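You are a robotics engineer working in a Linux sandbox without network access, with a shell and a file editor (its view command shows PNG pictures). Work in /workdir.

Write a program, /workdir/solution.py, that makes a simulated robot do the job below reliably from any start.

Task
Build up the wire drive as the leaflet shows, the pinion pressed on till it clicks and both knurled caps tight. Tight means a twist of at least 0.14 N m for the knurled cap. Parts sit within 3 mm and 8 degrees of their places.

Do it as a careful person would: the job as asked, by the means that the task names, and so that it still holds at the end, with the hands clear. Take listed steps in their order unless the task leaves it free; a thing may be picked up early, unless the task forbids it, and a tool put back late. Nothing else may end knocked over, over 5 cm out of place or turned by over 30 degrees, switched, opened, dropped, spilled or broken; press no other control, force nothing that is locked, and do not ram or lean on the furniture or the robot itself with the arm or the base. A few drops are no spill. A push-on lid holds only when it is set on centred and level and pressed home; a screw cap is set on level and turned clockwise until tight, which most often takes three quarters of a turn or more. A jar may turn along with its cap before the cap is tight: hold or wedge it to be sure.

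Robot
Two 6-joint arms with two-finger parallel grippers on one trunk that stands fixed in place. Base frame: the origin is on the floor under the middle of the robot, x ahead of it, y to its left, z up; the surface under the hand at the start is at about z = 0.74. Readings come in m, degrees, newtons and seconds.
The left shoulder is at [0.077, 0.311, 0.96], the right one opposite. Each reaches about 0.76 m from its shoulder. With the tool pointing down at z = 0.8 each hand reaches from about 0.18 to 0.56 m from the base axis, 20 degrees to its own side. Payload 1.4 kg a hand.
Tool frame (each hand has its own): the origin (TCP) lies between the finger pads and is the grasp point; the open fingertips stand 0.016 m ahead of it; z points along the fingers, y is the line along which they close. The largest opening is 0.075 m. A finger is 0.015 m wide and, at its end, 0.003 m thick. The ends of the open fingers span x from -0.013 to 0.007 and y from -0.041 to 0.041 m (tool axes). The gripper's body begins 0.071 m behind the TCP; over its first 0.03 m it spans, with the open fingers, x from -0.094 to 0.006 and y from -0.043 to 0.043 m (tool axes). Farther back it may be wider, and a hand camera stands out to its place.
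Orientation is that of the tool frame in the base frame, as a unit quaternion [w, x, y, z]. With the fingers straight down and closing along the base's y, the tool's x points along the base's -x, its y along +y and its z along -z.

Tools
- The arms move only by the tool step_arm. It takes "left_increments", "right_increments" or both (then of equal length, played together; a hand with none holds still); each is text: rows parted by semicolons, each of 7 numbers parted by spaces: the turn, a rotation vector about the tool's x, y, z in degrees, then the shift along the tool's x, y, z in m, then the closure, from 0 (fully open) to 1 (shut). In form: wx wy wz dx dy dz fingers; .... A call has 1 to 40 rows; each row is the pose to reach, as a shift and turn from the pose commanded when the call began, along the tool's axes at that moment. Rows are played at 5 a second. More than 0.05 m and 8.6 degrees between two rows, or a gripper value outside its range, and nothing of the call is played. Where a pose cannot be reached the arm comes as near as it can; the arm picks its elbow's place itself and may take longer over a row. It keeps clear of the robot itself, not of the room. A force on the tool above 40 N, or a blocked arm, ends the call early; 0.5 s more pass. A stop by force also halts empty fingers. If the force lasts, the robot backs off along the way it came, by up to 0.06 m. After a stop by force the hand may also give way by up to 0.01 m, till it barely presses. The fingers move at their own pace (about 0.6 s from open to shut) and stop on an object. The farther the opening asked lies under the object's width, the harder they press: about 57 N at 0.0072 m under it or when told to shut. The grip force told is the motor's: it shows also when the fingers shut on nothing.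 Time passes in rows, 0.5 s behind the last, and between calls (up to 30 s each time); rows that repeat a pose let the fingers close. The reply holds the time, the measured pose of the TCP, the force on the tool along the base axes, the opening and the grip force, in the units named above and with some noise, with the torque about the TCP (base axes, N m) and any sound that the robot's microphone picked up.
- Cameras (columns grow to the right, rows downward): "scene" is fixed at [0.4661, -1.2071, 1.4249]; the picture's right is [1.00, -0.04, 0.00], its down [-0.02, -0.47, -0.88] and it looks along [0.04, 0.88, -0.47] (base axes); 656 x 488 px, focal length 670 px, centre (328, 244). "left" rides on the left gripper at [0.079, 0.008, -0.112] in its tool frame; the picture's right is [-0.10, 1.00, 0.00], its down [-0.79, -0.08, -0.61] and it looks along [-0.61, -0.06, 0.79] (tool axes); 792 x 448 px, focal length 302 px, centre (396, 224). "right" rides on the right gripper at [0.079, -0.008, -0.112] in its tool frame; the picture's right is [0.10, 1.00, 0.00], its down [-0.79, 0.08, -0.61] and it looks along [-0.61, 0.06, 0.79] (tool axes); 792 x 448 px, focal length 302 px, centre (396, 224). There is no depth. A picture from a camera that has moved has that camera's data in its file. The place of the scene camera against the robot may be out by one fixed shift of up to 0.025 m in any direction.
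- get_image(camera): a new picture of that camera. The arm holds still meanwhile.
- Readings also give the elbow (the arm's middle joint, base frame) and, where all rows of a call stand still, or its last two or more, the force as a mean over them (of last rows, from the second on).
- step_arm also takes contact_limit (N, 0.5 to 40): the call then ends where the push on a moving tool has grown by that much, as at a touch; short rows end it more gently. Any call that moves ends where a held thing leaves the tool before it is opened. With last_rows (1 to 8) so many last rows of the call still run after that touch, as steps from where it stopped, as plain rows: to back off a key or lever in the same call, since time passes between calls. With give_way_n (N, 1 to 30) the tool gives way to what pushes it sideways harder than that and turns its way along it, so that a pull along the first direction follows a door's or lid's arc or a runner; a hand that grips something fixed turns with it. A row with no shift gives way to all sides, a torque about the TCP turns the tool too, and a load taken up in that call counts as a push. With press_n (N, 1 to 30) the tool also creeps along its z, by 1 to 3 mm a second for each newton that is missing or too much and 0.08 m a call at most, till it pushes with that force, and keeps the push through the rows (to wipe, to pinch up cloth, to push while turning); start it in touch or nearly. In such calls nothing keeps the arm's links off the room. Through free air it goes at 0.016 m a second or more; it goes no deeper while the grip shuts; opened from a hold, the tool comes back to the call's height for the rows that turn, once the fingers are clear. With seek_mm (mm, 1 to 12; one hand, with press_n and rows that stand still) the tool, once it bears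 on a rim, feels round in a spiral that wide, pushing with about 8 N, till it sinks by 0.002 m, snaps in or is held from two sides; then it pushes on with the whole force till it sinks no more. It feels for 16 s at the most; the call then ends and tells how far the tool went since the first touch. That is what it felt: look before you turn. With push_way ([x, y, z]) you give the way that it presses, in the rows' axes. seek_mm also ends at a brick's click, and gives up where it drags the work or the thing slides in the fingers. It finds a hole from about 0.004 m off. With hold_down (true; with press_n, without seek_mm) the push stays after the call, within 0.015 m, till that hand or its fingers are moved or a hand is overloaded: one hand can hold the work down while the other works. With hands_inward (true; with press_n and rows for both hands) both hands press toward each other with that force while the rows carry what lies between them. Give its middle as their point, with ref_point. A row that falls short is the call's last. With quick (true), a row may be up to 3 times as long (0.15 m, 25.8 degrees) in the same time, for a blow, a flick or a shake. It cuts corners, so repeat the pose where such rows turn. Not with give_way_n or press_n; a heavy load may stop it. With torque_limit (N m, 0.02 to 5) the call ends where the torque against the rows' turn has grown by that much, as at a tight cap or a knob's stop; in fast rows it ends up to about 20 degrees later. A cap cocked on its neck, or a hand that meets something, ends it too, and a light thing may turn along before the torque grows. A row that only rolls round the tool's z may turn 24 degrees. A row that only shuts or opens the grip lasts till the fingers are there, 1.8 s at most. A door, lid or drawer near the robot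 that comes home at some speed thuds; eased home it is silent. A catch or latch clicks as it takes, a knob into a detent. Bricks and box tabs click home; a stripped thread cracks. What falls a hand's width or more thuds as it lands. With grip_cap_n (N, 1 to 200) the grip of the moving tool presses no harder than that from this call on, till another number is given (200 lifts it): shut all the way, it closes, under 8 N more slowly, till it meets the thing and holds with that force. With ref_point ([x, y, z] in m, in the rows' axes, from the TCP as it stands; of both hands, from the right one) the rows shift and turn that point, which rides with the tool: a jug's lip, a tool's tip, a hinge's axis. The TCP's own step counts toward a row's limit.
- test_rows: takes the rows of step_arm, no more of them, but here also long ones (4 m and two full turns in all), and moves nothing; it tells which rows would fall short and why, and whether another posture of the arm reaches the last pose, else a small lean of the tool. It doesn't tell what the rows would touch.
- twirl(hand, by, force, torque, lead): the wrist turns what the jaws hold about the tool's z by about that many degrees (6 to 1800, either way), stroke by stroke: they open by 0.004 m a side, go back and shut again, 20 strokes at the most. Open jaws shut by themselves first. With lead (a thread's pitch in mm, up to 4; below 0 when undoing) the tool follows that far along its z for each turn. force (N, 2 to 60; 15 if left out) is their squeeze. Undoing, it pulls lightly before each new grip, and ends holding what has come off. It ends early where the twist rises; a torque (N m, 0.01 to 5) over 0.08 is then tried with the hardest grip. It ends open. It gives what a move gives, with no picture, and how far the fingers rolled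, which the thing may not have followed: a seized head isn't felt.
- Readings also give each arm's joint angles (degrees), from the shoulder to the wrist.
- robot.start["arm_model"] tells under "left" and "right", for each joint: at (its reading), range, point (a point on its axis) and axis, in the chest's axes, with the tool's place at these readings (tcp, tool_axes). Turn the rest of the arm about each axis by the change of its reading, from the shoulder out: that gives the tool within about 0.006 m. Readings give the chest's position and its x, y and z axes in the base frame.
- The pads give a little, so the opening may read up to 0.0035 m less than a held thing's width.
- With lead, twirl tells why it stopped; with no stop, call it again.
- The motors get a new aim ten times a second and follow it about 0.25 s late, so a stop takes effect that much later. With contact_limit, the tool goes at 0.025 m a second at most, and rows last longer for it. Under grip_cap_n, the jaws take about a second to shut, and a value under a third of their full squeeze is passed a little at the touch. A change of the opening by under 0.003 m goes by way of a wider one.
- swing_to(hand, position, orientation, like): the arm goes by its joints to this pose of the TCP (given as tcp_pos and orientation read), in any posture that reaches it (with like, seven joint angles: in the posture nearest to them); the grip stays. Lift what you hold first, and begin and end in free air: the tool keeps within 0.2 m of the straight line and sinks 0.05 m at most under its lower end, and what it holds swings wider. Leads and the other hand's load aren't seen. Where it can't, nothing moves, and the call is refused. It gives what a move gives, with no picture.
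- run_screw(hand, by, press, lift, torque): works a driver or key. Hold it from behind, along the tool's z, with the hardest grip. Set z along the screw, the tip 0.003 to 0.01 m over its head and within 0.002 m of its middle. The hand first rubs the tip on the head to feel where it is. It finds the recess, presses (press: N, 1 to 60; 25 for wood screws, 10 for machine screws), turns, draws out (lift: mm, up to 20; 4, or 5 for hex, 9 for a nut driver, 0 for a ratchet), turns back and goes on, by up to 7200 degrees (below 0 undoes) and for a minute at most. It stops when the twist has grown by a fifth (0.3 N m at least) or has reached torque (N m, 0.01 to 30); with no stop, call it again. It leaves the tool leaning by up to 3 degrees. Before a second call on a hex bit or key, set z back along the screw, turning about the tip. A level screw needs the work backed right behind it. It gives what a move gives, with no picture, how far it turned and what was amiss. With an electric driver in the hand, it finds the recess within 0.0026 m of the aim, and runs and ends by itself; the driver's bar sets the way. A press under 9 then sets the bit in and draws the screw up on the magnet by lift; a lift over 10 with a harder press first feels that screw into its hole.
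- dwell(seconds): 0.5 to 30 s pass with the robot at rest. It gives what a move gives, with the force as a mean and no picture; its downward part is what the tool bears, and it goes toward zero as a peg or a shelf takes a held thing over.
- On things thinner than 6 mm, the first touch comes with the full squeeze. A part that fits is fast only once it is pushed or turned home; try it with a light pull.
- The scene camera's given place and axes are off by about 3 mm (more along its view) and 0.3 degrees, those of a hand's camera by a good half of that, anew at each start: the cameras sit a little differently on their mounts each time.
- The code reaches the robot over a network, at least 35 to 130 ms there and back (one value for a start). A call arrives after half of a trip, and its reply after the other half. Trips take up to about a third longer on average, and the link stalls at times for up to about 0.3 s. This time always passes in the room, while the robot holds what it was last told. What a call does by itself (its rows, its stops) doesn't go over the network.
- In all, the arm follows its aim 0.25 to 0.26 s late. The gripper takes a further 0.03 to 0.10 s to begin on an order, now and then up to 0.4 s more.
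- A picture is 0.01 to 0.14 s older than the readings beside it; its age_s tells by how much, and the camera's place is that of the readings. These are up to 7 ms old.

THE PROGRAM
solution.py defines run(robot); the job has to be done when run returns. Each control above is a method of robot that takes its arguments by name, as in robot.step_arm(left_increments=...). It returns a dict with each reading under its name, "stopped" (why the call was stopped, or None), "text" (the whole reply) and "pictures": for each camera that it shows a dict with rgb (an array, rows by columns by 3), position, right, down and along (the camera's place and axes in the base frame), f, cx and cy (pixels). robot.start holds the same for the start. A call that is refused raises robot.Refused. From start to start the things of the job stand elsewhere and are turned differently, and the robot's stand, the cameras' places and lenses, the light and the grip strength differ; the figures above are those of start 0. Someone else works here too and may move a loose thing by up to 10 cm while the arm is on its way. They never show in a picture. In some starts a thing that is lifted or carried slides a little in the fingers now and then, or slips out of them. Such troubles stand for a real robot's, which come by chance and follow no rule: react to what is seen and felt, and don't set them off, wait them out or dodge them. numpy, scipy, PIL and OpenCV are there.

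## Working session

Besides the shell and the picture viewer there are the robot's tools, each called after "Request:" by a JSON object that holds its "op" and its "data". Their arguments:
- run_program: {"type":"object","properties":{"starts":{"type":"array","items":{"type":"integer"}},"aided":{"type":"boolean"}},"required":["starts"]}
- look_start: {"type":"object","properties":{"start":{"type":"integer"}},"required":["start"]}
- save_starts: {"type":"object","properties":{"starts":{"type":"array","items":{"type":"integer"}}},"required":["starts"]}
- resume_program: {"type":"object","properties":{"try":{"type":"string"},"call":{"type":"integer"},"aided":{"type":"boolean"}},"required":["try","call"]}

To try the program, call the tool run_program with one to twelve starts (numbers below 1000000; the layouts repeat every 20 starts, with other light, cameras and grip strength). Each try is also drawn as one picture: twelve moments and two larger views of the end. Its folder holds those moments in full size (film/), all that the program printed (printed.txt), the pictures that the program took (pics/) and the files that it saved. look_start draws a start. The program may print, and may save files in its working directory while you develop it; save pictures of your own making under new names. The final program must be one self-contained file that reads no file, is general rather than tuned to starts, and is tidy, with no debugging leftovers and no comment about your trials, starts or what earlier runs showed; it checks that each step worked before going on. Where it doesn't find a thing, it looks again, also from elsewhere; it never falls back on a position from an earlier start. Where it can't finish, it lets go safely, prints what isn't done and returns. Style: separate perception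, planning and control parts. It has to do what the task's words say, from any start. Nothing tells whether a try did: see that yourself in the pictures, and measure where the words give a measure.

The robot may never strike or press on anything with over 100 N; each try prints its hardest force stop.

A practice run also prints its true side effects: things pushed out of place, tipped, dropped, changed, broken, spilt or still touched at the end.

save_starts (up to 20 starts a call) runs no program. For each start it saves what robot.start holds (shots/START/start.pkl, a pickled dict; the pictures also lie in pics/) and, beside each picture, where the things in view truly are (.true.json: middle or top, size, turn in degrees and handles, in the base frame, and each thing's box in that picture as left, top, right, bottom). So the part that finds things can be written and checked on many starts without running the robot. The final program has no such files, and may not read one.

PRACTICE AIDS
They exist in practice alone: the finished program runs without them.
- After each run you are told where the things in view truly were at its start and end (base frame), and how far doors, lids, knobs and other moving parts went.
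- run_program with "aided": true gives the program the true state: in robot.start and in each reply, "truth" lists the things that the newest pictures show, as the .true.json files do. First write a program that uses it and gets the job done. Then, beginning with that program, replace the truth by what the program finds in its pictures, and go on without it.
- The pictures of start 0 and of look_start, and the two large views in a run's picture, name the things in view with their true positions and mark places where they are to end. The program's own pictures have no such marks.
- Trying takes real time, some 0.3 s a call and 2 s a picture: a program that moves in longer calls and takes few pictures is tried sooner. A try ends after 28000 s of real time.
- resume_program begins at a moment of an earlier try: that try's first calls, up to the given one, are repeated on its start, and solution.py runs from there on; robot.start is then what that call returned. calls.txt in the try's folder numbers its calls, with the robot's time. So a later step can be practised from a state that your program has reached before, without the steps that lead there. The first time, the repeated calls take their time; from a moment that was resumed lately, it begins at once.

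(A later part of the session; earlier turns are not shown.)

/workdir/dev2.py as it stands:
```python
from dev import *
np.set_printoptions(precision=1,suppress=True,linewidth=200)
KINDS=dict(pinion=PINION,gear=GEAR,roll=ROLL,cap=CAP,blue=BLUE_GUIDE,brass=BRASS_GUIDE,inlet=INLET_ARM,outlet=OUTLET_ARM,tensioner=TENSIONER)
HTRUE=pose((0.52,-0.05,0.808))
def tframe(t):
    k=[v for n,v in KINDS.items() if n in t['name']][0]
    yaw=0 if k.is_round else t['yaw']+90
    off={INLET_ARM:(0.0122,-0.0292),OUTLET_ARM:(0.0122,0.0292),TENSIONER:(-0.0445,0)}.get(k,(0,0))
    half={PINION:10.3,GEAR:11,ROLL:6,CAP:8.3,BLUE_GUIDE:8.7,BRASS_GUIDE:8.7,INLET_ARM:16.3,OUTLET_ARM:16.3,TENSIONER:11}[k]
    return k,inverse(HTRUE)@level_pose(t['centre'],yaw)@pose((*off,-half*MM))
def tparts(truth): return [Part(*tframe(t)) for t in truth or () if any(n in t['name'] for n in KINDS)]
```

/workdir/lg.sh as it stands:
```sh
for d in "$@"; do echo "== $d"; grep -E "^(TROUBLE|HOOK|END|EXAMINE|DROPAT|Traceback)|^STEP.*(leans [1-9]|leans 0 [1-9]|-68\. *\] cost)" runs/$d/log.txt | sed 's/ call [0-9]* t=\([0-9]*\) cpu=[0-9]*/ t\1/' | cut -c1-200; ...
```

Request:
{"op": "run_program", "data": {"starts": [44,48,49], "aided": true}}

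```text
start 44: the program ran to its end; ended at 2918 s after 905 calls; force stops 0; side effects: none; picture: runs/039_start44/film.png
truly, at the start (base frame, m): brass wire guide middle [0.49, -0.235, 0.766], turned -90.0 degrees; blue wire guide middle [0.49, -0.295, 0.766], turned -90.0 degrees; drive gear middle [0.494, 0.217, 0.751], turned -115.0 degrees; feed roll middle [0.563, 0.148, 0.746], turned -97.0 degrees; inlet pressure arm middle [0.627, -0.138, 0.756], turned -92.0 degrees; tensioner middle [0.458, -0.414, 0.751], turned -177.0 degrees; drive gear middle [0.439, 0.284, 0.751], turned -82.0 degrees; feed roll middle [0.666, 0.159, 0.746], turned -78.0 degrees; outlet pressure arm middle [0.576, -0.292, 0.756], turned -74.0 degrees; tensioner middle [0.612, -0.421, 0.751], turned -179.0 degrees; motor pinion middle [0.417, 0.144, 0.75], turned -121.0 degrees; knurled cap middle [0.5, 0.28, 0.748], turned -105.0 degrees; knurled cap middle [0.572, 0.287, 0.748], turned -112.0 degrees
truly, at the end (base frame, m): brass wire guide middle [0.539, -0.05, 0.817], turned -90.0 degrees; blue wire guide middle [0.539, 0.042, 0.817], turned 90.0 degrees; drive gear middle [0.52, -0.018, 0.819], turned -146.0 degrees; feed roll middle [0.519, -0.018, 0.823], turned -137.0 degrees; inlet pressure arm middle [0.559, -0.009, 0.824], turned -89.0 degrees; tensioner middle [0.555, 0.018, 0.834], turned 90.0 degrees; drive gear middle [0.52, -0.082, 0.819], turned -122.0 degrees; feed roll middle [0.52, -0.083, 0.823], turned -107.0 degrees; outlet pressure arm middle [0.429, -0.249, 0.757], turned -167.0 degrees; tensioner middle [0.555, -0.118, 0.833], turned 90.0 degrees; motor pinion middle [0.506, -0.05, 0.819], turned -131.0 degrees; knurled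 cap middle [0.52, -0.082, 0.839], turned -145.0 degrees; knurled cap middle [0.52, -0.018, 0.839], turned -152.0 degrees
Not done: outlet pressure arm (the part was not found)

start 48: the program ran to its end; ended at 1802 s after 662 calls; force stops 0; side effects: none; picture: runs/039_start48/film.png
truly, at the start (base frame, m): brass wire guide middle [0.49, -0.235, 0.766], turned -90.0 degrees; blue wire guide middle [0.49, -0.295, 0.766], turned -90.0 degrees; drive gear middle [0.564, 0.17, 0.751], turned -108.0 degrees; feed roll middle [0.433, 0.012, 0.746], turned -84.0 degrees; inlet pressure arm middle [0.702, -0.264, 0.756], turned -117.0 degrees; tensioner middle [0.353, -0.272, 0.751], turned -146.0 degrees; drive gear middle [0.45, 0.286, 0.751], turned -68.0 degrees; feed roll middle [0.631, 0.254, 0.746], turned -80.0 degrees; outlet pressure arm middle [0.603, -0.289, 0.756], turned -128.0 degrees; tensioner middle [0.463, -0.397, 0.751], turned 176.0 degrees; motor pinion middle [0.438, 0.107, 0.75], turned -126.0 degrees; knurled cap middle [0.576, 0.274, 0.748], turned -79.0 degrees; knurled cap middle [0.461, 0.356, 0.748], turned -98.0 degrees
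truly, at the end (base frame, m): brass wire guide middle [0.539, -0.05, 0.817], turned 90.0 degrees; blue wire guide middle [0.539, 0.042, 0.817], turned 90.0 degrees; drive gear middle [0.52, -0.082, 0.819], turned -138.0 degrees; feed roll middle [0.52, -0.082, 0.823], turned 73.0 degrees; inlet pressure arm middle [0.56, -0.009, 0.824], turned -90.0 degrees; tensioner middle [0.353, -0.272, 0.751], turned -146.0 degrees; drive gear middle [0.52, -0.018, 0.819], turned -99.0 degrees; feed roll middle [0.52, -0.018, 0.823], turned -140.0 degrees; outlet pressure arm middle [0.337, -0.1, 0.756], turned -121.0 degrees; tensioner middle [0.463, -0.397, 0.751], turned 176.0 degrees; motor pinion middle [0.506, -0.05, 0.819], turned -145.0 degrees; knurled cap middle [0.52, -0.082, 0.839], turned -119.0 degrees; knurled cap middle [0.52, -0.018, 0.839], turned 179.0 degrees
   if not self.send(self.robot.step_arm, path, **{self.side + "_increments": rows}, **options):
           ~~~~~~~~~^^^^^^^^^^^^^^^^^^^^^^^^^^^^^^^^^^^^^^^^^^^^^^^^^^^^^^^^^^^^^^^^^^^^^^^^^^^
  File "solution.py", line 1715, in send
    raise Trouble(f"the robot refused a move: {refusal}") from refusal
<run_path>.Trouble: the robot refused a move: row 1 steps farther than a row can; nothing moved

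start 49: the program ran to its end; ended at 2542 s after 844 calls; force stops 0; side effects: none; picture: runs/039_start49/film.png
truly, at the start (base frame, m): brass wire guide middle [0.49, -0.235, 0.766], turned -90.0 degrees; blue wire guide middle [0.49, -0.295, 0.766], turned -90.0 degrees; drive gear middle [0.412, 0.132, 0.751], turned -96.0 degrees; feed roll middle [0.554, 0.117, 0.746], turned -80.0 degrees; inlet pressure arm middle [0.62, -0.231, 0.756], turned -78.0 degrees; tensioner middle [0.399, -0.31, 0.751], turned 155.0 degrees; drive gear middle [0.395, 0.239, 0.751], turned -124.0 degrees; feed roll middle [0.585, 0.185, 0.746], turned -93.0 degrees; outlet pressure arm middle [0.621, -0.387, 0.756], turned -81.0 degrees; tensioner middle [0.496, -0.405, 0.751], turned -163.0 degrees; motor pinion middle [0.491, 0.146, 0.75], turned -53.0 degrees; knurled cap middle [0.643, 0.313, 0.748], turned -56.0 degrees; knurled cap middle [0.537, 0.354, 0.748], turned -75.0 degrees
truly, at the end (base frame, m): brass wire guide middle [0.539, -0.05, 0.817], turned -90.0 degrees; blue wire guide middle [0.539, 0.042, 0.817], turned -89.0 degrees; drive gear middle [0.52, -0.018, 0.819], turned -117.0 degrees; feed roll middle [0.52, -0.083, 0.823], turned -99.0 degrees; inlet pressure arm middle [0.559, -0.009, 0.824], turned -89.0 degrees; tensioner middle [0.555, 0.018, 0.834], turned -90.0 degrees; drive gear middle [0.52, -0.082, 0.819], turned -154.0 degrees; feed roll middle [0.519, -0.018, 0.823], turned -143.0 degrees; outlet pressure arm middle [0.56, -0.092, 0.824], turned -90.0 degrees; tensioner middle [0.675, -0.012, 0.751], turned -167.0 degrees; motor pinion middle [0.506, -0.05, 0.819], turned -72.0 degrees; knurled cap middle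 [0.52, -0.082, 0.839], turned -96.0 degrees; knurled cap middle [0.52, -0.018, 0.839], turned -114.0 degrees
Not done: tensioner (the part was not found)
```

```bash
cd /workdir; ./lg.sh 039_start44 039_start48 039_start49 | cut -c1-160; grep -B25 -A22 Traceback runs/039_start48/log.txt | cut -c1-180 | head -90
```

```text
== 039_start44
DROPAT blue wire guide row 8 of 18 [ 37.4 -62.6  92. ] t294
TROUBLE forced slip t298
EXAMINE blue wire guide [ -14.3 -343.1  -60.8] 3 [79, 79, 80, 80, 80, 79] [ -15.4 -342.8  -59.4] lean 92.8 TRUE [ 1.4 -0.2 -2.6] tilt 90 t343
STEP blue wire guide right hold 4 180 -45 leans 93 0 yaws 155 -60 from [  -6.9 -345.1  -59.2] to [-140.  -100.   -61.1] cost 32 t343
EXAMINE blue wire guide [-135.7 -102.6  -52.4] 3 [93, 96, 97, 96, 96, 96] [-136.4 -102.3  -52.2] lean 1.5 TRUE [ 1.4 -0.7  0.2] tilt 0 t424
DROPAT brass wire guide row 9 of 13 [  7.4 -27.1  67.5] t506
TROUBLE forced slip t510
EXAMINE brass wire guide [ 30.9 -12.6   8.4] 3 [13, 0, 35, 42, 14, 23] [ 30.7 -12.5   6.4] lean 89.3 TRUE [ 0.3 -0.5 -0.4] tilt 90 t546
HOOK brass wire guide right [ 26.5 -20.3   6.1] [ 10.8 -33.3   0. ] t546
EXAMINE brass wire guide [ 31.9 -29.4  16. ] 3 [2, -10, 42, 43, 10, 45] [ 40. -30.   7.] lean 89.3 TRUE [ 1.  0. -1.] tilt 90 t620
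STEP brass wire guide right hold 11 0 -60 leans 89 60 yaws -68 -40 from [ 42.8 -38.4   6.7] to [-140.  -160.   -58.8] cost 239 t620
EXAMINE brass wire guide [-147.6 -151.9  -59.3] 3 [92, 92, 91, 91, 90, 93] [-146.6 -149.9  -61.8] lean 95.9 TRUE [ 1.6 -1.1 -0.2] tilt 90 t700
STEP brass wire guide right hold 4 180 -45 leans 96 0 yaws 114 100 from [-142.9 -157.9  -59.3] to [-140.  -160.   -61.1] cost 46 t700
EXAMINE brass wire guide [-140.1 -158.1  -52.7] 3 [86, 86, 86, 86, 86, 86] [-140.5 -157.5  -51.6] lean 1.1 TRUE [ 0.5 -0.5 -0.4] tilt 0 t781
HOOK inlet pressure arm right [ 117.8 -116.6  -68. ] [-14.5 -58.2   0. ] t1259
STEP inlet pressure arm right hold 2 45 30 leans 0 0 yaws -1 20 from [ 107.  -163.3  -68. ] to [ -80. -100.  -68.] cost 35 t1288
DROPAT outlet pressure arm row 9 of 13 [ 33.7 -62.  101.6] t1384
TROUBLE forced slip t1389
EXAMINE outlet pressure arm [ 128.5 -243.9  -50. ] 3 [232, 231, 232, -95] [ 130.9 -246.   -52.9] lean 179.6 TRUE [-0.9  1.   1.9] tilt 180 t1420
STEP outlet pressure arm right hold 5 15 -125 leans 180 75 yaws -101 80 from [ 100.2 -238.8  -34.5] to [-140.  -160.   -35.1] cost 284 t1420
TROUBLE the part slipped out of the fingers t1469
EXAMINE outlet pressure arm [ -76. -284.  -42.] 3 [242, 242, -27, 243, -84] [ -75.9 -285.7  -40. ] lean 97.1 TRUE [ 1.9  0.7 -3. ] tilt 98 t1504
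STEP outlet pressure arm right hold 0 180 -45 leans 97 0 yaws 149 -80 from [ -72.9 -319.1  -52. ] to [-140. -280.  -68.] cost 45 t1504
TROUBLE the fingers missed the part t1548
EXAMINE outlet pressure arm [ -85.7 -273.9  -51.2] 3 [224, -77, 224, 224] [ -86.1 -273.9  -48.6] lean 179.1 TRUE [ 2.1  0.9 -2.4] tilt 180 t1578
STEP outlet pressure arm right hold 5 90 -125 leans 179 70 yaws -6 180 from [-106.3 -297.9  -34. ] to [-140.  -280.    -5.5] cost 272 t1578
EXAMINE outlet pressure arm [-127.  -230.8  -35.1] 3 [-45, 1] [-134.7 -237.6  -32.5] lean 88.9 TRUE [ 6.7 -1.4  1.5] tilt 90 t1663
EXAMINE outlet pressure arm [-136.6 -247.7  -37.1] 3 [-19, -36] [-135.8 -238.2  -31.4] lean 89.8 TRUE [ 7.8 -0.8  0.4] tilt 90 t1721
EXAMINE outlet pressure arm [-129.7 -224.6  -46.2] 3 [-11, -46] [-132.7 -237.5  -33.2] lean 88.9 TRUE [ 4.7 -1.5  2.2] tilt 90 t1786
EXAMINE outlet pressure arm [  56.3 -151.6   26.8] 3 [] t1857
EXAMINE outlet pressure arm [ 203.  -252.6  -50. ] 1 [] t1891
EXAMINE outlet pressure arm [-131.5 -232.6  -37.4] 3 [-6, -35] [-133.1 -238.   -31.7] lean 89.7 TRUE [ 5.1 -1.   0.7] tilt 90 t1938
EXAMINE outlet pressure arm [-20.8  88.2  14.5] 3 [-85] [44.8 88.1 14. ] lean 89.6 TRUE [-172.8 -327.1  -45. ] tilt 90 t2008
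EXAMINE outlet pressure arm [189.7  87.9 -47.6] 1 [] t2073
TROUBLE the part was not found t2180
DROPAT tensioner row 10 of 19 [  9.6 -85.2  83. ] t2214
TROUBLE forced slip t2219
EXAMINE tensioner [  77.1 -162.3  -37. ] 3 [80, 57, 84, 51] [ 135.2 -170.9  -58.2] lean 75.8 TRUE [-0.2 -0.1  1.2] tilt 105 t2263
STEP tensioner right hold 2 0 -170 leans 76 64 yaws 134 180 from [ 157.9 -210.2  -60.2] to [ -80. -340.  -61.] cost 247 t2263
TROUBLE the part slipped out of the fingers t2302
EXAMINE tensioner [ 130.2 -175.9  -57.6] 3 [91, 65, 87, 92, 83, 51] [ 135.2 -175.6  -60.8] lean 75.6 TRUE [-5.2 -0.4  3.8] tilt 105 t2333
STEP tensioner right hold 2 0 -175 leans 76 65 yaws 128 180 from [ 154.2 -216.8  -60.3] to [ -80.  -280.   -60.8] cost 248 t2333
EXAMINE tensioner [-122.6 -264.9  -55.4] 3 [142, 89, 147, 92, 100, 89] [-122.5 -263.9  -56. ] lean 73.2 TRUE [ 1.5 -0.1 -1. ] tilt 105 t2413
STEP tensioner right hold 3 180 -5 leans 73 0 yaws 179 80 from [ -78.6 -275.1  -60.3] to [-140. -280.  -68.] cost 31 t2413
TROUBLE the fingers missed the part t2453
EXAMINE tensioner [-122.7 -265.4  -56.4] 3 [141, 99, 139, 57, 107, 139] [-122.4 -264.8  -56.2] lean 73.2 TRUE [ 1.4 -0.2 -0.8] tilt 105 t2483
STEP tensioner right hold 2 180 -5 leans 73 0 yaws 176 80 from [ -78.9 -277.7  -59.1] to [-140. -280.  -68.] cost 31 t2483
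TROUBLE the fingers missed the part t2524
EXAMINE tensioner [-123.5 -271.5  -55.3] 3 [163, 95, 163, 98, 163, 37] [-123.2 -271.3  -54.4] lean 75.1 TRUE [ 1.2  0.3 -2.6] tilt 105 t2551
STEP tensioner right hold 2 180 10 leans 75 0 yaws 171 80 from [ -81.1 -288.3  -57.1] to [-140. -280.  -68.] cost 33 t2551
EXAMINE tensioner [ -98.5 -239.2  -40.3] 3 [159, 77, 158, 153, 160, 159] [ -98.4 -239.2  -39.9] lean 18.2 TRUE [ 1.4  0.2 -3.1] tilt 162 t2637
STEP tensioner right hold 1 -10 35 leans 18 0 yaws 89 0 from [ -96.6 -278.8  -62.3] to [-10.  68.  15.] cost 30 t2637
DROPAT tensioner row 7 of 16 [  32.  -186.9   46.3] t2729
TROUBLE forced slip t2732
EXAMINE tensioner [  91.1 -178.1  -57.9] 3 [154, 78, -61, -69, 155, 154] [  89.6 -177.6  -58.4] lean 75.4 TRUE [ 0.4 -0.4  1.4] tilt 105 t2759
STEP tensioner right hold 2 0 10 leans 75 0 yaws -34 20 from [  59.  -144.1  -60.3] to [  40. -280.  -68.] cost 23 t2759
EXAMINE tensioner [  81.5 -265.5  -57.9] 3 [163, 161, 163, 127, 163, 162] [  81.1 -265.5  -58.1] lean 0.7 TRUE [-1.1  0.5  1.1] tilt 180 t2834
END t2918
== 039_start48
TROUBLE the fingers missed the part t251
EXAMINE feed roll [-89.1  59.7 -55.9] 3 [214, 213, 217, 215, 1] [-86.9  62.1 -62.1] lean 1.7 TRUE [-0.1 -0.1  0.1] tilt 0 t273
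DROPAT blue wire guide row 7 of 19 [ 32.6 -84.2  90.1] t394
TROUBLE forced slip t398
EXAMINE blue wire guide [   5.7 -165.1  -51.8] 3 [35, 43, 44, 41, 47, 44] [  11.1 -167.1  -61.7] lean 94.9 TRUE [-0.1  0.1 -0.3] tilt 90 t429
STEP blue wire guide right hold 4 0 125 leans 95 75 yaws 65 -60 from [   6.9 -174.9  -59.4] to [-140.  -160.   -62.2] cost 261 t429
EXAMINE blue wire guide [-135.7 -168.4  -58.9] 3 [70, 68, 75, 75, 71, 70] [-134.  -167.5  -62.9] lean 95.9 TRUE [0.  0.5 0.9] tilt 90 t509
STEP blue wire guide right hold 4 0 65 leans 96 10 yaws -52 -60 from [-138.5 -160.   -58.3] to [-140.  -160.   -60.7] cost 131 t509
EXAMINE blue wire guide [-141.9 -163.4  -53.3] 3 [91, 92, 89, 92, 91, 91] [-138.2 -164.   -51.5] lean 0.5 TRUE [ 0.2 -0.  -0.5] tilt 0 t590
EXAMINE blue wire guide [-140.1 -156.7  -53.4] 3 [94, 92, 93, 93, 92, 93] [-140.9 -158.5  -52.2] lean 1.2 TRUE [0.9 0.5 0.2] tilt 0 t668
EXAMINE blue wire guide [-138.8 -100.9  -51.5] 3 [84, 81, 81, 16, 82, 81] [-139.1 -100.7  -51.4] lean 0.9 TRUE [ 0.1 -0.3 -0.6] tilt 0 t749
DROPAT brass wire guide row 7 of 14 [ 18.  -56.9  98.6] t839
TROUBLE forced slip t843
EXAMINE brass wire guide [ 53.3 -92.2  14.1] 3 [-49, -44] [ 38.6 -80.6  18.9] lean 137.8 TRUE [-110.6  -89.4  -75.9] tilt 90 t879
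EXAMINE brass wire guide [ -78.6 -173.9  -50.9] 3 [106, 54, 106, 105, 106, 106] [ -72.2 -170.   -57.6] lean 90.7 TRUE [ 0.2 -0.   0.6] tilt 90 t922
STEP brass wire guide right hold 8 -90 -45 leans 91 0 yaws 124 0 from [ -64.8 -165.1  -56.8] to [-140.  -340.   -61.1] cost 35 t922
EXAMINE brass wire guide [-137.8 -339.1  -51.6] 3 [92, 92, 92, 92, 93, 92] [-138.9 -339.1  -48.7] lean 1.3 TRUE [ 0.9  0.1 -3.3] tilt 0 t1004
DROPAT outlet pressure arm row 9 of 13 [ 38.  -36.7 104.1] t1564
TROUBLE forced slip t1568
EXAMINE outlet pressure arm [ 67.4 -57.9  15.9] 3 [183] [ 67.1 -57.8  16.2] lean 179.6 TRUE [-0.1 -0.2  0.8] tilt 180 t1598
STEP outlet pressure arm right hold 7 0 -115 leans 180 70 yaws 33 -40 from [ 42.8 -37.7  33.1] to [-140.   -40.   -40.5] cost 275 t1598
EXAMINE outlet pressure arm [-183.6  -48.6  -51.2] 3 [260, -66, 260, 258] [-183.2  -49.3  -50.9] lean 90.1 TRUE [ 0.2 -0.7 -1.1] tilt 90 t1687
STEP outlet pressure arm right hold 0 0 -45 leans 90 0 yaws -57 -60 from [-158.2  -40.   -28.1] to [-140.  -40.  -68.] cost 42 t1687
TROUBLE the robot refused a move: it found no way there; nothing moved t1719
STEP outlet pressure arm right hold 0 0 -45 leans 90 0 yaws -57 -60 from [-158.2  -40.   -28.1] to [-140.  -40.  -68.] cost 42 t1719
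TROUBLE the robot refused a move: it found no way there; nothing moved t1732
STEP outlet pressure arm right hold 0 0 -45 leans 90 0 yaws -57 -60 from [-158.2  -40.   -28.1] to [-140.  -40.  -68.] cost 42 t1732
TROUBLE the robot refused a move: it found no way there; nothing moved t1744
STEP outlet pressure arm right hold 0 0 -45 leans 90 0 yaws -57 -60 from [-158.2  -40.   -28.1] to [-140.  -40.  -68.] cost 42 t1744
TROUBLE the robot refused a move: it found no way there; nothing moved t1756
STEP outlet pressure arm right hold 0 0 -45 leans 90 0 yaws -57 -60 from [-158.2  -40.   -28.1] to [-140.  -40.  -68.] cost 42 t1756
TROUBLE the robot refused a move: it found no way there; nothing moved t1768
STEP outlet pressure arm right hold 0 0 -45 leans 90 0 yaws -57 -60 from [-158.2  -40.   -28.1] to [-140.  -40.  -68.] cost 42 t1768
TROUBLE the robot refused a move: it found no way there; nothing moved t1780
TROUBLE the robot refused a move: row 1 steps farther than a row can; nothing moved t1780
TROUBLE the robot refused a move: row 1 steps farther than a row can; nothing moved t1780
TROUBLE the robot refused a move: row 1 steps farther than a row can; nothing moved t1780
TROUBLE the robot refused a move: row 1 steps farther than a row can; nothing moved t1780
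TROUBLE the robot refused a move: row 1 steps farther than a row can; nothing moved t1780
TROUBLE the robot refused a move: row 1 steps farther than a row can; nothing moved t1780
TROUBLE the robot refused a move: row 1 steps farther than a row can; nothing moved t1780
TROUBLE the robot refused a move: row 1 steps farther than a row can; nothing moved t1780
TROUBLE the robot refused a move: row 1 steps farther than a row can; nothing moved t1780
TROUBLE the robot refused a move: row 1 steps farther than a row can; nothing moved t1780
TROUBLE the robot refused a move: row 1 steps farther than a row can; nothing moved t1780
TROUBLE the robot refused a move: row 1 steps farther than a row can; nothing moved t1780
TROUBLE the robot refused a move: row 1 steps farther than a row can; nothing moved t1780
TROUBLE the robot refused a move: row 1 steps farther than a row can; nothing moved t1780
TROUBLE the robot refused a move: row 1 steps farther than a row can; nothing moved t1780
TROUBLE the robot refused a move: row 1 steps farther than a row can; nothing moved t1780
TROUBLE the robot refused a move: row 1 steps farther than a row can; nothing moved t1780
TROUBLE the robot refused a move: row 1 steps farther than a row can; nothing moved t1780
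TROUBLE the robot refused a move: row 1 steps farther than a row can; nothing moved t1780
TROUBLE the robot refused a move: row 1 steps farther than a row can; nothing moved t1780
TROUBLE the robot refused a move: row 1 steps farther than a row can; nothing moved t1780
Traceback (most recent call last):
Traceback (most recent call last):
END t1780
== 039_start49
DROPAT blue wire guide row 16 of 19 [12.5 81.4 48.4] t330
TROUBLE forced slip t336
EXAMINE blue wire guide [ 47.5 249.1 -60.8] 3 [91, 89, 88, 31, 90, 90] [ 48.4 249.9 -63.1] lean 90.8 TRUE [0.6 0.1 1.1] tilt 90 t378
STEP blue wire guide left hold 5 180 100 leans 91 50 yaws 116 -100 from [ 44.4 257.8 -61.6] to [-80.  320.  -61.3] cost 226 t378
EXAMINE blue wire guide [-81.8 330.5 -55.8] 3 [61, 67, 59, 64, 67, 66] [-79.1 330.3 -59.1] lean 89.7 TRUE [ 1.1 -0.3 -2.9] tilt 90 t460
STEP blue wire guide left hold 4 0 55 leans 90 0 yaws 66 0 from [-80.6 321.6 -59.7] to [-80.  320.  -61.1] cost 34 t460
EXAMINE blue wire guide [-77.8 317.8 -52.2] 3 [89, 86, 86, 89, 88, 88] [-78.6 317.6 -48.8] lean 0.8 TRUE [ 0.6  0.4 -3.2] tilt 0 t539
EXAMINE blue wire guide [-141.   199.4  -53.3] 3 [86, 86, 86, 86, 86, 86] [-142.8  199.1  -48.5] lean 1.7 TRUE [-0.2 -0.1 -3.5] tilt 0 t618
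DROPAT brass wire guide row 6 of 14 [ 11.3 -99.9  86.3] t700
TROUBLE forced slip t703
EXAMINE brass wire guide [  -0.8 -148.5  -57.1] 3 [98, 98, 98, 99, 11, 30] [  -1.  -149.   -57.2] lean 90.7 TRUE [-0.   0.   0.2] tilt 90 t734
STEP brass wire guide right hold 11 0 25 leans 91 45 yaws 59 40 from [   6.7 -153.5  -56.7] to [-140.  -160.   -57.9] cost 214 t734
EXAMINE brass wire guide [-161.4 -138.8  -52.7] 3 [94, 94, 95, 54, 53, 56] [-153.3 -139.8  -56.7] lean 91.3 TRUE [ 0.3 -1.2 -0.3] tilt 90 t816
STEP brass wire guide right hold 8 90 55 leans 91 0 yaws 15 -80 from [-150.9 -148.4  -56.5] to [-140.  -160.   -61.1] cost 33 t816
EXAMINE brass wire guide [-147.7 -140.4  -58.7] 3 [74, 71, 73, 75, 65, 73] [-145.2 -139.6  -62.6] lean 90.4 TRUE [ 0.2 -0.4  0.6] tilt 90 t892
STEP brass wire guide right hold 4 0 55 leans 90 0 yaws 95 20 from [-143.5 -148.3  -60.8] to [-140.  -160.   -61.1] cost 30 t892
EXAMINE brass wire guide [-142.5 -160.7  -53. ] 3 [83, 83, 79, 80, 80, 82] [-142.4 -159.9  -52. ] lean 1.8 TRUE [ 0.4 -1.1  0. ] tilt 0 t969
TROUBLE the part is no longer where it was t1514
DROPAT outlet pressure arm row 8 of 15 [  90.2 -107.3   64.4] t1528
TROUBLE forced slip t1532
EXAMINE outlet pressure arm [  71.3 -143.   -51.9] 3 [219, -15, 219, 219, -24] [  70.6 -142.9  -51.3] lean 92.3 TRUE [ 0.4 -0.1 -0.7] tilt 90 t1572
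HOOK outlet pressure arm right [  89.4 -113.5  -58.1] [ -6.3 -59.7   0. ] t1572
EXAMINE outlet pressure arm [  79.4 -190.1  -52. ] 3 [234, 234, -34, 234] [  78.4 -190.5  -51.4] lean 90.4 TRUE [ 0.6  0.5 -0.6] tilt 90 t1647
STEP outlet pressure arm right hold 3 180 -90 leans 90 45 yaws -49 -80 from [  94.3 -159.6  -59.6] to [-140.  -100.   -62.2] cost 212 t1647
EXAMINE outlet pressure arm [-169.2 -115.5  -50.9] 3 [218, -57, 218, 218] [-169.1 -115.6  -50.7] lean 90.5 TRUE [ 0.1 -0.4 -1.3] tilt 90 t1735
STEP outlet pressure arm right hold 3 180 -45 leans 90 5 yaws -75 -80 from [-140.9  -95.3  -59.1] to [-140.  -100.   -67.3] cost 120 t1735
EXAMINE outlet pressure arm [-170.1  -99.9  -50.3] 3 [229, 229, 229, 229] [-169.5 -100.3  -51.2] lean 0.3 TRUE [ 0.5 -0.7 -0.8] tilt 0 t1826
DROPAT tensioner row 14 of 20 [ 22.3  21.8 102.6] t1908
TROUBLE forced slip t1913
EXAMINE tensioner [156.8  38.2 -58.5] 0 [] t1935
EXAMINE tensioner [154.5  38.4 -57.9] 0 [] t1955
EXAMINE tensioner [ 266.2 -118.5  -49.3] 0 [] t1977
EXAMINE tensioner [-122.8 -260.6  -53.7] 3 [46, 42, 50] [-122.4 -259.6  -55.6] lean 8.0 TRUE [ 1.4 -0.4 -1.4] tilt 0 t2026
STEP tensioner right hold 2 180 0 leans 8 0 yaws -115 -60 from [-105.1 -219.   -66.9] to [-140. -100.  -68.] cost 24 t2026
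EXAMINE tensioner [-120.1 -137.2  -56.9] 3 [95, 49, 97, 92, 94, 95] [-120.4 -137.8  -57.7] lean 2.0 TRUE [ 0.4 -0.2  0.7] tilt 0 t2103
TROUBLE the part is no longer where it was t2188
EXAMINE tensioner [233.9 -26.5 -49.1] 0 [] t2220
EXAMINE tensioner [142.9 -27.6 -40. ] 2 [15, 12] [142.  -25.  -36.7] lean 78.9 TRUE [ 13.   63.  -20.3] tilt 75 t2274
EXAMINE tensioner [154.1  39.7 -56.4] 0 [] t2300
EXAMINE tensioner [127.1  87.3  31.9] 2 [] t2339
EXAMINE tensioner [152.8  40.7 -56.2] 0 [] t2358
TROUBLE the part was not found t2358
EXAMINE tensioner [155.9  38.2 -59.4] 0 [] t2382
EXAMINE tensioner [154.4  41.4 -58.3] 0 [] t2401
EXAMINE tensioner [150.3  39.6  24.6] 1 [] t2430
EXAMINE tensioner [153.7  38.4 -57.5] 0 [] t2449
EXAMINE tensioner [ 257.6 -119.4  -43. ] 0 [] t2474
EXAMINE tensioner [145.5 -28.5 -41.1] 2 [14, -11] [145.8 -18.8 -39.9] lean 72.9 TRUE [  9.2  56.8 -17.1] tilt 75 t2527
TROUBLE the part was not found t2527
END t2542
STEP tensioner right hold 0 0 35 leans 0 0 yaws -56 0 from [-192.5 -190.3  -68. ] to [-10.  68.  15.] cost 12 call 635 t=1780 cpu=738
TROUBLE the robot refused a move: row 1 steps farther than a row can; nothing moved call 635 t=1780 cpu=738
STEP tensioner right hold 0 0 35 leans 0 0 yaws -56 0 from [-192.5 -190.3  -68. ] to [-10.  68.  15.] cost 12 call 635 t=1780 cpu=739
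TROUBLE the robot refused a move: row 1 steps farther than a row can; nothing moved call 635 t=1780 cpu=740
STEP tensioner right hold 0 0 20 leans 0 0 yaws -56 0 from [-192.5 -190.3  -68. ] to [-10. -68.  15.] cost 7 call 635 t=1780 cpu=740
TROUBLE the robot refused a move: row 1 steps farther than a row can; nothing moved call 635 t=1780 cpu=741
STEP tensioner right hold 0 0 20 leans 0 0 yaws -56 0 from [-192.5 -190.3  -68. ] to [-10. -68.  15.] cost 7 call 635 t=1780 cpu=742
TROUBLE the robot refused a move: row 1 steps farther than a row can; nothing moved call 635 t=1780 cpu=742
STEP tensioner right hold 0 0 20 leans 0 0 yaws -56 0 from [-192.5 -190.3  -68. ] to [-10. -68.  15.] cost 7 call 635 t=1780 cpu=743
TROUBLE the robot refused a move: row 1 steps farther than a row can; nothing moved call 635 t=1780 cpu=743
STEP tensioner right hold 0 0 20 leans 0 0 yaws -56 0 from [-192.5 -190.3  -68. ] to [-10. -68.  15.] cost 7 call 635 t=1780 cpu=744
TROUBLE the robot refused a move: row 1 steps farther than a row can; nothing moved call 635 t=1780 cpu=745
STEP tensioner right hold 0 0 20 leans 0 0 yaws -56 0 from [-192.5 -190.3  -68. ] to [-10. -68.  15.] cost 7 call 635 t=1780 cpu=746
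TROUBLE the robot refused a move: row 1 steps farther than a row can; nothing moved call 635 t=1780 cpu=746
STEP tensioner right hold 0 0 20 leans 0 0 yaws -56 0 from [-192.5 -190.3  -68. ] to [-10. -68.  15.] cost 7 call 635 t=1780 cpu=747
TROUBLE the robot refused a move: row 1 steps farther than a row can; nothing moved call 635 t=1780 cpu=747
STEP tensioner right hold 0 0 20 leans 0 0 yaws -56 0 from [-192.5 -190.3  -68. ] to [-10. -68.  15.] cost 7 call 635 t=1780 cpu=748
TROUBLE the robot refused a move: row 1 steps farther than a row can; nothing moved call 635 t=1780 cpu=749
TROUBLE the robot refused a move: row 1 steps farther than a row can; nothing moved call 635 t=1780 cpu=749
TROUBLE the robot refused a move: row 1 steps farther than a row can; nothing moved call 635 t=1780 cpu=750
TROUBLE the robot refused a move: row 1 steps farther than a row can; nothing moved call 635 t=1780 cpu=750
TROUBLE the robot refused a move: row 1 steps farther than a row can; nothing moved call 635 t=1780 cpu=751
TROUBLE the robot refused a move: row 1 steps farther than a row can; nothing moved call 635 t=1780 cpu=752
TROUBLE the robot refused a move: row 1 steps farther than a row can; nothing moved call 635 t=1780 cpu=752
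TROUBLE the robot refused a move: row 1 steps farther than a row can; nothing moved call 635 t=1780 cpu=753
Traceback (most recent call last):
  File "solution.py", line 1713, in send
    reply = control(**arguments)
  File "solution.py", line 2398, in call
    out=getattr(s.r,n)(**k);_calls[0]+=1;_now[0]=out.get('time_s',_now[0])
Refused: row 1 steps farther than a row can; nothing moved

The above exception was the direct cause of the following exception:

Traceback (most recent call last):
  File "solution.py", line 2404, in run
    try: return _run(Spy(robot))
                ~~~~^^^^^^^^^^^^
  File "solution.py", line 2367, in run
    for line in Job(robot).work():
                ~~~~~~~~~~~~~~~^^
  File "solution.py", line 2460, in _work
    self.persist(self.rig.park);return undone
    ~~~~~~~~~~~~^^^^^^^^^^^^^^^
  File "solution.py", line 2341, in persist
    return action(*arguments)
  File "solution.py", line 1851, in park
    self.travel(self.active, self.station(self.active, *self.PARKING))
    ~~~~~~~~~~~^^^^^^^^^^^^^^^^^^^^^^^^^^^^^^^^^^^^^^^^^^^^^^^^^^^^^^^
  File "solution.py", line 2452, in _trav
    return _travel(rig,hand,goal)
  File "solution.py", line 1847, in travel
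    hand.follow(postures)
    ~~~~~~~~~~~^^^^^^^^^^
  File "solution.py", line 1766, in follow
    if not self.play(list(rows)):
           ~~~~~~~~~^^^^^^^^^^^^
```

```bash
cd /workdir && L=runs/039_start48/log.txt; n=$(grep -n "found no way there" $L | head -1 | cut -d: -f1); sed -n "$((n-22)),$((n+60))p" $L | cut -c1-420 | grep -v "^  pic"; echo ......; n=$(grep -n "fingers missed" $L | head -1 | cut -d: -f1); sed -n "$((n-22)),$((n+3))p" $L | cut -c1-260; grep -n "STEP blue" $L runs/039_start49/log.txt | cut -c1-200
```

```text
  housing 0.89 64 [0.2 -0.6 0.2|0.1 -0.0 -0.1]
  held 245 0.72 [0.2 0.0 0.5|0.1 -0.3 0.2] 0.73  0.73  TRUE [ -5.5   4.8 -23.9] yaw -39 tilt 72
    r rows 6 {'contact_limit': 12} miss [-1.2  0.5  4. ] F [-1.8 -0.8  2.9] T [ 5. -8.  0.] gap 19.3 
    r rows 2  miss [ 0.1 -0.1  0.4] F [-0.9 -1.2  0.6] T [0. 2. 1.] gap 19.3 
    r rows 1  miss [ 0.1 -0.2  0.4] F [0.5 0.9 0. ] T [ 0.  1. -2.] gap 28.2 
    r rows 7  miss [-0.1  1.2 -2.4] F [ 0.3  0.3 -0.5] T [2. 1. 0.] gap 28.2 
    r rows 18  miss [-0.3  0.7  0.1] F [1.  0.7 0.1] T [3. 3. 1.] gap 74.5 
  housing 0.89 45 [-0.1 0.9 0.9|0.2 -0.1 0.1]
    r rows 7  miss [-0.2 -0.2  1.6] F [-1.1 -1.8  0.3] T [3. 3. 7.] gap 74.5 
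  housing 0.86 89 [-0.5 1.8 -1.2|0.2 0.2 0.2]
    r rows 15  miss [ 0.1  0.  -0.8] F [ 2.   1.  -0.5] T [-4. -1. -3.] gap 74.5 
  housing 0.93 81 [-0.9 1.3 1.0|0.2 -0.1 0.2]
    r rows 26  miss [0.6 0.1 0.3] F [-1.1 -0.3  0.5] T [ 0. -1. -3.] gap 74.5 
  housing 0.83 355 [0.9 -0.7 0.4|0.1 0.0 -0.2]
EXAMINE outlet pressure arm [-183.6  -48.6  -51.2] 3 [260, -66, 260, 258] [-183.2  -49.3  -50.9] lean 90.1 TRUE [ 0.2 -0.7 -1.1] tilt 90 call 629 t=1687 cpu=671
STEP outlet pressure arm right hold 0 0 -45 leans 90 0 yaws -57 -60 from [-158.2  -40.   -28.1] to [-140.  -40.  -68.] cost 42 call 629 t=1687 cpu=681
    r rows 12  miss [ 8.9  1.1 11.6] F [0.2 0.8 0.1] T [-2.  7.  5.] gap 63.5 right hand out of reach, approached as far as the arm can: row 8 (row 8: the arm would meet the robot's body; short by 0.003 m and 2.0 degrees)
TROUBLE the robot refused a move: it found no way there; nothing moved call 630 t=1719 cpu=681
STEP outlet pressure arm right hold 0 0 -45 leans 90 0 yaws -57 -60 from [-158.2  -40.   -28.1] to [-140.  -40.  -68.] cost 42 call 630 t=1719 cpu=691
    r rows 6  miss [ 9.3  1.3 13.5] F [ 0.5  1.6 -0.4] T [-1. -1. -2.] gap 63.5 
TROUBLE the robot refused a move: it found no way there; nothing moved call 631 t=1732 cpu=692
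STEP outlet pressure arm right hold 0 0 -45 leans 90 0 yaws -57 -60 from [-158.2  -40.   -28.1] to [-140.  -40.  -68.] cost 42 call 631 t=1732 cpu=702
    r rows 6  miss [ 9.3  1.3 12.2] F [1.1 0.9 0.3] T [-2.  0.  1.] gap 63.5 
TROUBLE the robot refused a move: it found no way there; nothing moved call 632 t=1744 cpu=702
STEP outlet pressure arm right hold 0 0 -45 leans 90 0 yaws -57 -60 from [-158.2  -40.   -28.1] to [-140.  -40.  -68.] cost 42 call 632 t=1744 cpu=712
    r rows 6  miss [ 8.6  0.9 12.5] F [ 1.6  0.2 -0.6] T [-1.  0.  6.] gap 63.5 
TROUBLE the robot refused a move: it found no way there; nothing moved call 633 t=1756 cpu=712
STEP outlet pressure arm right hold 0 0 -45 leans 90 0 yaws -57 -60 from [-158.2  -40.   -28.1] to [-140.  -40.  -68.] cost 42 call 633 t=1756 cpu=722
    r rows 6  miss [ 9.4  1.1 12.6] F [0.2 0.2 0.3] T [-3.  1.  1.] gap 63.5 
TROUBLE the robot refused a move: it found no way there; nothing moved call 634 t=1768 cpu=722
STEP outlet pressure arm right hold 0 0 -45 leans 90 0 yaws -57 -60 from [-158.2  -40.   -28.1] to [-140.  -40.  -68.] cost 42 call 634 t=1768 cpu=732
    r rows 6  miss [ 9.   0.4 11.4] F [1.  2.5 0.2] T [0. 2. 2.] gap 63.5 
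TROUBLE the robot refused a move: it found no way there; nothing moved call 635 t=1780 cpu=732
STEP tensioner right hold 0 0 35 leans 0 0 yaws -56 0 from [-192.5 -190.3  -68. ] to [-10.  68.  15.] cost 12 call 635 t=1780 cpu=733
TROUBLE the robot refused a move: row 1 steps farther than a row can; nothing moved call 635 t=1780 cpu=734
STEP tensioner right hold 0 0 35 leans 0 0 yaws -56 0 from [-192.5 -190.3  -68. ] to [-10.  68.  15.] cost 12 call 635 t=1780 cpu=734
TROUBLE the robot refused a move: row 1 steps farther than a row can; nothing moved call 635 t=1780 cpu=735
STEP tensioner right hold 0 0 35 leans 0 0 yaws -56 0 from [-192.5 -190.3  -68. ] to [-10.  68.  15.] cost 12 call 635 t=1780 cpu=735
TROUBLE the robot refused a move: row 1 steps farther than a row can; nothing moved call 635 t=1780 cpu=736
STEP tensioner right hold 0 0 35 leans 0 0 yaws -56 0 from [-192.5 -190.3  -68. ] to [-10.  68.  15.] cost 12 call 635 t=1780 cpu=736
TROUBLE the robot refused a move: row 1 steps farther than a row can; nothing moved call 635 t=1780 cpu=736
STEP tensioner right hold 0 0 35 leans 0 0 yaws -56 0 from [-192.5 -190.3  -68. ] to [-10.  68.  15.] cost 12 call 635 t=1780 cpu=737
TROUBLE the robot refused a move: row 1 steps farther than a row can; nothing moved call 635 t=1780 cpu=737
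STEP tensioner right hold 0 0 35 leans 0 0 yaws -56 0 from [-192.5 -190.3  -68. ] to [-10.  68.  15.] cost 12 call 635 t=1780 cpu=738
TROUBLE the robot refused a move: row 1 steps farther than a row can; nothing moved call 635 t=1780 cpu=738
STEP tensioner right hold 0 0 35 leans 0 0 yaws -56 0 from [-192.5 -190.3  -68. ] to [-10.  68.  15.] cost 12 call 635 t=1780 cpu=739
TROUBLE the robot refused a move: row 1 steps farther than a row can; nothing moved call 635 t=1780 cpu=740
STEP tensioner right hold 0 0 20 leans 0 0 yaws -56 0 from [-192.5 -190.3  -68. ] to [-10. -68.  15.] cost 7 call 635 t=1780 cpu=740
TROUBLE the robot refused a move: row 1 steps farther than a row can; nothing moved call 635 t=1780 cpu=741
STEP tensioner right hold 0 0 20 leans 0 0 yaws -56 0 from [-192.5 -190.3  -68. ] to [-10. -68.  15.] cost 7 call 635 t=1780 cpu=742
TROUBLE the robot refused a move: row 1 steps farther than a row can; nothing moved call 635 t=1780 cpu=742
STEP tensioner right hold 0 0 20 leans 0 0 yaws -56 0 from [-192.5 -190.3  -68. ] to [-10. -68.  15.] cost 7 call 635 t=1780 cpu=743
TROUBLE the robot refused a move: row 1 steps farther than a row can; nothing moved call 635 t=1780 cpu=743
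STEP tensioner right hold 0 0 20 leans 0 0 yaws -56 0 from [-192.5 -190.3  -68. ] to [-10. -68.  15.] cost 7 call 635 t=1780 cpu=744
TROUBLE the robot refused a move: row 1 steps farther than a row can; nothing moved call 635 t=1780 cpu=745
STEP tensioner right hold 0 0 20 leans 0 0 yaws -56 0 from [-192.5 -190.3  -68. ] to [-10. -68.  15.] cost 7 call 635 t=1780 cpu=746
TROUBLE the robot refused a move: row 1 steps farther than a row can; nothing moved call 635 t=1780 cpu=746
STEP tensioner right hold 0 0 20 leans 0 0 yaws -56 0 from [-192.5 -190.3  -68. ] to [-10. -68.  15.] cost 7 call 635 t=1780 cpu=747
TROUBLE the robot refused a move: row 1 steps farther than a row can; nothing moved call 635 t=1780 cpu=747
STEP tensioner right hold 0 0 20 leans 0 0 yaws -56 0 from [-192.5 -190.3  -68. ] to [-10. -68.  15.] cost 7 call 635 t=1780 cpu=748
TROUBLE the robot refused a move: row 1 steps farther than a row can; nothing moved call 635 t=1780 cpu=749
TROUBLE the robot refused a move: row 1 steps farther than a row can; nothing moved call 635 t=1780 cpu=749
TROUBLE the robot refused a move: row 1 steps farther than a row can; nothing moved call 635 t=1780 cpu=750
TROUBLE the robot refused a move: row 1 steps farther than a row can; nothing moved call 635 t=1780 cpu=750
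TROUBLE the robot refused a move: row 1 steps farther than a row can; nothing moved call 635 t=1780 cpu=751
TROUBLE the robot refused a move: row 1 steps farther than a row can; nothing moved call 635 t=1780 cpu=752
TROUBLE the robot refused a move: row 1 steps farther than a row can; nothing moved call 635 t=1780 cpu=752
TROUBLE the robot refused a move: row 1 steps farther than a row can; nothing moved call 635 t=1780 cpu=753
Traceback (most recent call last):
  File "solution.py", line 1713, in send
    reply = control(**arguments)
  File "solution.py", line 2398, in call
    out=getattr(s.r,n)(**k);_calls[0]+=1;_now[0]=out.get('time_s',_now[0])
......
    l rows 1  miss [-0.2  0.5 -0.4] F [ 2.8 -2.5  0.5] T [ 0.  5. -1.] gap 34.1 
    l rows 6  miss [ 0.9 -1.  -1.8] F [ 0.8  0.1 -1.1] T [ 1. -3.  1.] gap 34.1 
  housing 0.77 726 [-0.0 -0.0 0.7|-0.2 -0.1 -0.0]
  pic 34 call 97 t=225 cpu=97
  inspect 0.89 0.90 67 [-0.2 0.0 -0.1|-0.0 0.3 0.0] [-0.4 0.2 0.0|0.1 0.7 0.0] TRUE [ 0.  0. -0.] yaw -48 tilt 0
STEP feed roll right hold 0 0 20 leans 0 0 yaws 60 30 from [-87.6  63.9 -68. ] to [ 0. 32.  9.] cost 5 call 97 t=225 cpu=99
    l rows 24  miss [ 1.3  2.5 -0.5] F [ 0.7  0.4 -0.2] T [1. 0. 0.] gap 34.1 
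    r rows 23  miss [-0.9 -0.4  1. ] F [-0.1 -0.3  0.8] T [-6.  4. -1.] gap 50.8 
  housing 0.79 477 [0.5 0.7 0.1|0.4 0.3 -0.1]
  pic 35 call 100 t=239 cpu=101
  locate 0.74 215 [-0.0 -0.0 1.3|0.2 0.1 0.1] TRUE [ 0.2 -0.3 -1.3] yaw 6 tilt 0
    r rows 3  miss [-1.6 -0.7  1.1] F [-1.3 -1.4  0.6] T [-4.  0. -1.] gap 50.8 
  housing 0.79 335 [0.4 -0.0 0.4|0.4 0.3 -0.1]
  pic 36 call 102 t=244 cpu=105
  locate 0.73 217 [0.1 -0.4 1.2|0.2 0.0 -0.0] TRUE [ 0.1  0.1 -1.2] yaw 6 tilt 0
    r rows 7 {'contact_limit': 15} miss [-3.5 -3.2  4.2] F [-2.5 -1.5 -0.2] T [ 1. -7.  0.] gap 51.2 stopped in row 7 (right hand): LIMIT
  at grip [-2.8 -2.2 3.5|-0.7 0.5 -0.3]
    r rows 1 {'contact_limit': 10} miss [-5.2 -3.9  3.4] F [-6.  -3.2  6.1] T [ 19. -52.  -3.] gap 50.4 
  at grip [-2.7 -1.9 3.9|-1.1 0.9 -0.3]
    r rows 1 {'contact_limit': 10} miss [-2.7 -1.8  3.6] F [-1.4 -0.2  7. ] T [ 13. -48.  -3.] gap 50.4 
  at grip [-2.7 -1.7 3.6|-0.8 0.7 -0.2]
    r rows 8  miss [-0.2  0.2 -1.3] F [-0.9 -0.3 -1.3] T [-1. -5.  0.] gap 51.0 
TROUBLE the fingers missed the part call 106 t=251 cpu=105
    r swing 1  miss [ 0.   0.1 -1.1] F [ 1.5  1.9 -0.1] T [0. 0. 0.] gap 51.0 
    r rows 8  miss [-0.4  2.1 -1.1] F [-0.2  0.1 -0.4] T [4. 4. 4.] gap 75.0 
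  housing 0.77 657 [-0.6 1.6 1.5|0.1 0.1 0.2]
runs/039_start48/log.txt:335:STEP blue wire guide right hold 0 0 35 leans 0 0 yaws 1 0 from [ -30.1 -245.5  -50.5] to [18.8 92.   0. ] cost 9 call 167 t=376 cpu=147
runs/039_start48/log.txt:371:STEP blue wire guide right hold 4 0 125 leans 95 75 yaws 65 -60 from [   6.9 -174.9  -59.4] to [-140.  -160.   -62.2] cost 261 call 188 t=429 cpu=195
runs/039_start48/log.txt:408:STEP blue wire guide right hold 4 0 65 leans 96 10 yaws -52 -60 from [-138.5 -160.   -58.3] to [-140.  -160.   -60.7] cost 131 call 210 t=509 cpu=239
runs/039_start48/log.txt:445:STEP blue wire guide right hold 8 -90 0 leans 0 0 yaws 119 20 from [-138.2 -164.   -61.1] to [-140.  -160.   -61.1] cost 11 call 232 t=590 cpu=291
runs/039_start48/log.txt:482:STEP blue wire guide right hold 4 180 0 leans 0 0 yaws -161 -60 from [-140.9 -158.5  -61.1] to [-140.  -100.   -61.1] cost 10 call 254 t=668 cpu=335
runs/039_start48/log.txt:519:STEP blue wire guide left hold 0 0 25 leans 0 0 yaws -60 0 from [-139.1 -100.7  -61.1] to [18.8 92.   0. ] cost 6 call 276 t=749 cpu=374
runs/039_start49/log.txt:305:STEP blue wire guide right hold 0 0 35 leans 0 0 yaws 1 0 from [ -30.2 -245.6  -50.5] to [18.8 92.   0. ] cost 11 call 149 t=306 cpu=126
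runs/039_start49/log.txt:345:STEP blue wire guide left hold 5 180 100 leans 91 50 yaws 116 -100 from [ 44.4 257.8 -61.6] to [-80.  320.  -61.3] cost 226 call 173 t=378 cpu=188
runs/039_start49/log.txt:384:STEP blue wire guide left hold 4 0 55 leans 90 0 yaws 66 0 from [-80.6 321.6 -59.7] to [-80.  320.  -61.1] cost 34 call 196 t=460 cpu=230
runs/039_start49/log.txt:423:STEP blue wire guide left hold 4 180 0 leans 0 0 yaws -172 100 from [-78.6 317.6 -57.6] to [-140.   200.   -61.1] cost 18 call 219 t=539 cpu=273
runs/039_start49/log.txt:461:STEP blue wire guide right hold 0 0 35 leans 0 0 yaws 100 0 from [-142.8  199.1  -57.3] to [18.8 92.   0. ] cost 14 call 242 t=618 cpu=315
```

```bash
cd /workdir && cat kv.py | head -40; grep -l "robot's body\|out of reach, appr" runs/*/log.txt; grep -h "out of reach, appr" runs/0[23]*/log.txt | sed 's/.*gap/gap/' | cut -c1-220 | sort | uniq -c | sort -rn | head -20; tail -5 runs/039_start48/calls.txt | cut -c1-300; ls runs/039_start48 | grep -v "^k"
```

```text
"""kv.py run n n n ... [-o overlay] [-f full] [-c x,y,z crop at point] : contact sheet of kept pictures"""
from dev2 import *
import _all
_all.log=lambda *a:None;_all.mm=lambda v:np.round(np.asarray(v)*1e3,1);_all.mmd=lambda a,b:'';_all.keep=lambda *a:None;_all.truly=lambda *a:'';_all.truly_any=lambda *a:'';_all.clock=lambda:''
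mm=_all.mm
def mmd(a,b):
    s=np.r_[b[:3,3]-a[:3,3],turn_vector(b@inverse(a))];return '[%.1f %.1f %.1f|%.1f %.1f %.1f]'%(*s[:3]*1e3,*np.degrees(s[3:]))
KN={k.name:k for k,_ in STEPS}
def kload(run,n):
    d=pickle.load(open(glob.glob(f'/workdir/runs/{run}')[0]+f'/k{int(n):03d}.pkl','rb'))
    d['picture']['rgb']=cv2.imdecode(d['picture']['rgb'],cv2.IMREAD_COLOR);return d
def kscene(d):
    S=Scene();S.loose=[Part(KN[n],f,s) for n,f,s in d['loose']];S.fitted=[Part(KN[n],f) for n,f in d['fitted']];S.holders={KN[n]:f for n,f in d['holders'].items()};return S
def kview(d,things=()):
    T=d['tool'];return View(d['picture'],T@d['mount'],[(s,f,1.2*MM) for s,f in fingers_at(T,d['gap'])+[(PALM,T)]+list(things)])
if __name__=='__main__':
    a=sys.argv[1:];over='-o' in a;full='-f' in a;at=[np.array(eval(x[2:]))*MM for x in a if x.startswith('-c')];sc=([int(x[2:]) for x in a if x.startswith('-s')]+[3])[0]
    a=[x for x in a if x[0]!='-'];ims=[];run=None
    for x in a:
        if '_' in x: run=x;continue
        d=kload(run,x);v=kview(d)
        items=[]
        if over:
            items=[t for t in kscene(d).things() if t[0] is not HOLDER]
            if d['load']: items.append((KN[d['load']].shape,d['tool']@d['held']))
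        if full: im=draw(v,items,1)
        else:
            im=draw(v,items,sc);c=v.project(at[0] if at else apply(d['tool'],[0,0,0.018]));cx,cy=int((792-c[0])*sc),int((448-c[1])*sc)
            im=np.pad(im,((240,240),(320,320),(0,0)));cx=np.clip(cx,0,792*sc);cy=np.clip(cy,0,448*sc);im=im[cy+30:cy+450,cx+40:cx+600].copy()
        ims.append(label(im,f'{run} {x}'))
    sheet(ims,min(2 if full else 3,len(ims)),'/workdir/v/a.png')
runs/012_start3/log.txt
runs/039_start44/log.txt
runs/039_start48/log.txt
      1 gap 7.9 right hand out of reach, approached as far as the arm can: row 5 (row 5: joint 4 at its end (1 is at the shoulder); short by 0.004 m and 0.0 degrees)
      1 gap 63.5 right hand out of reach, approached as far as the arm can: row 8 (row 8: the arm would meet the robot's body; short by 0.003 m and 2.0 degrees)
631 1731.6 s step_arm
632 1744.1 s step_arm
633 1756.1 s step_arm
634 1768.0 s step_arm
635 1779.6 s step_arm
calls.txt
film
film.png
log.txt
pics
printed.txt
solution.py
start.pkl
```

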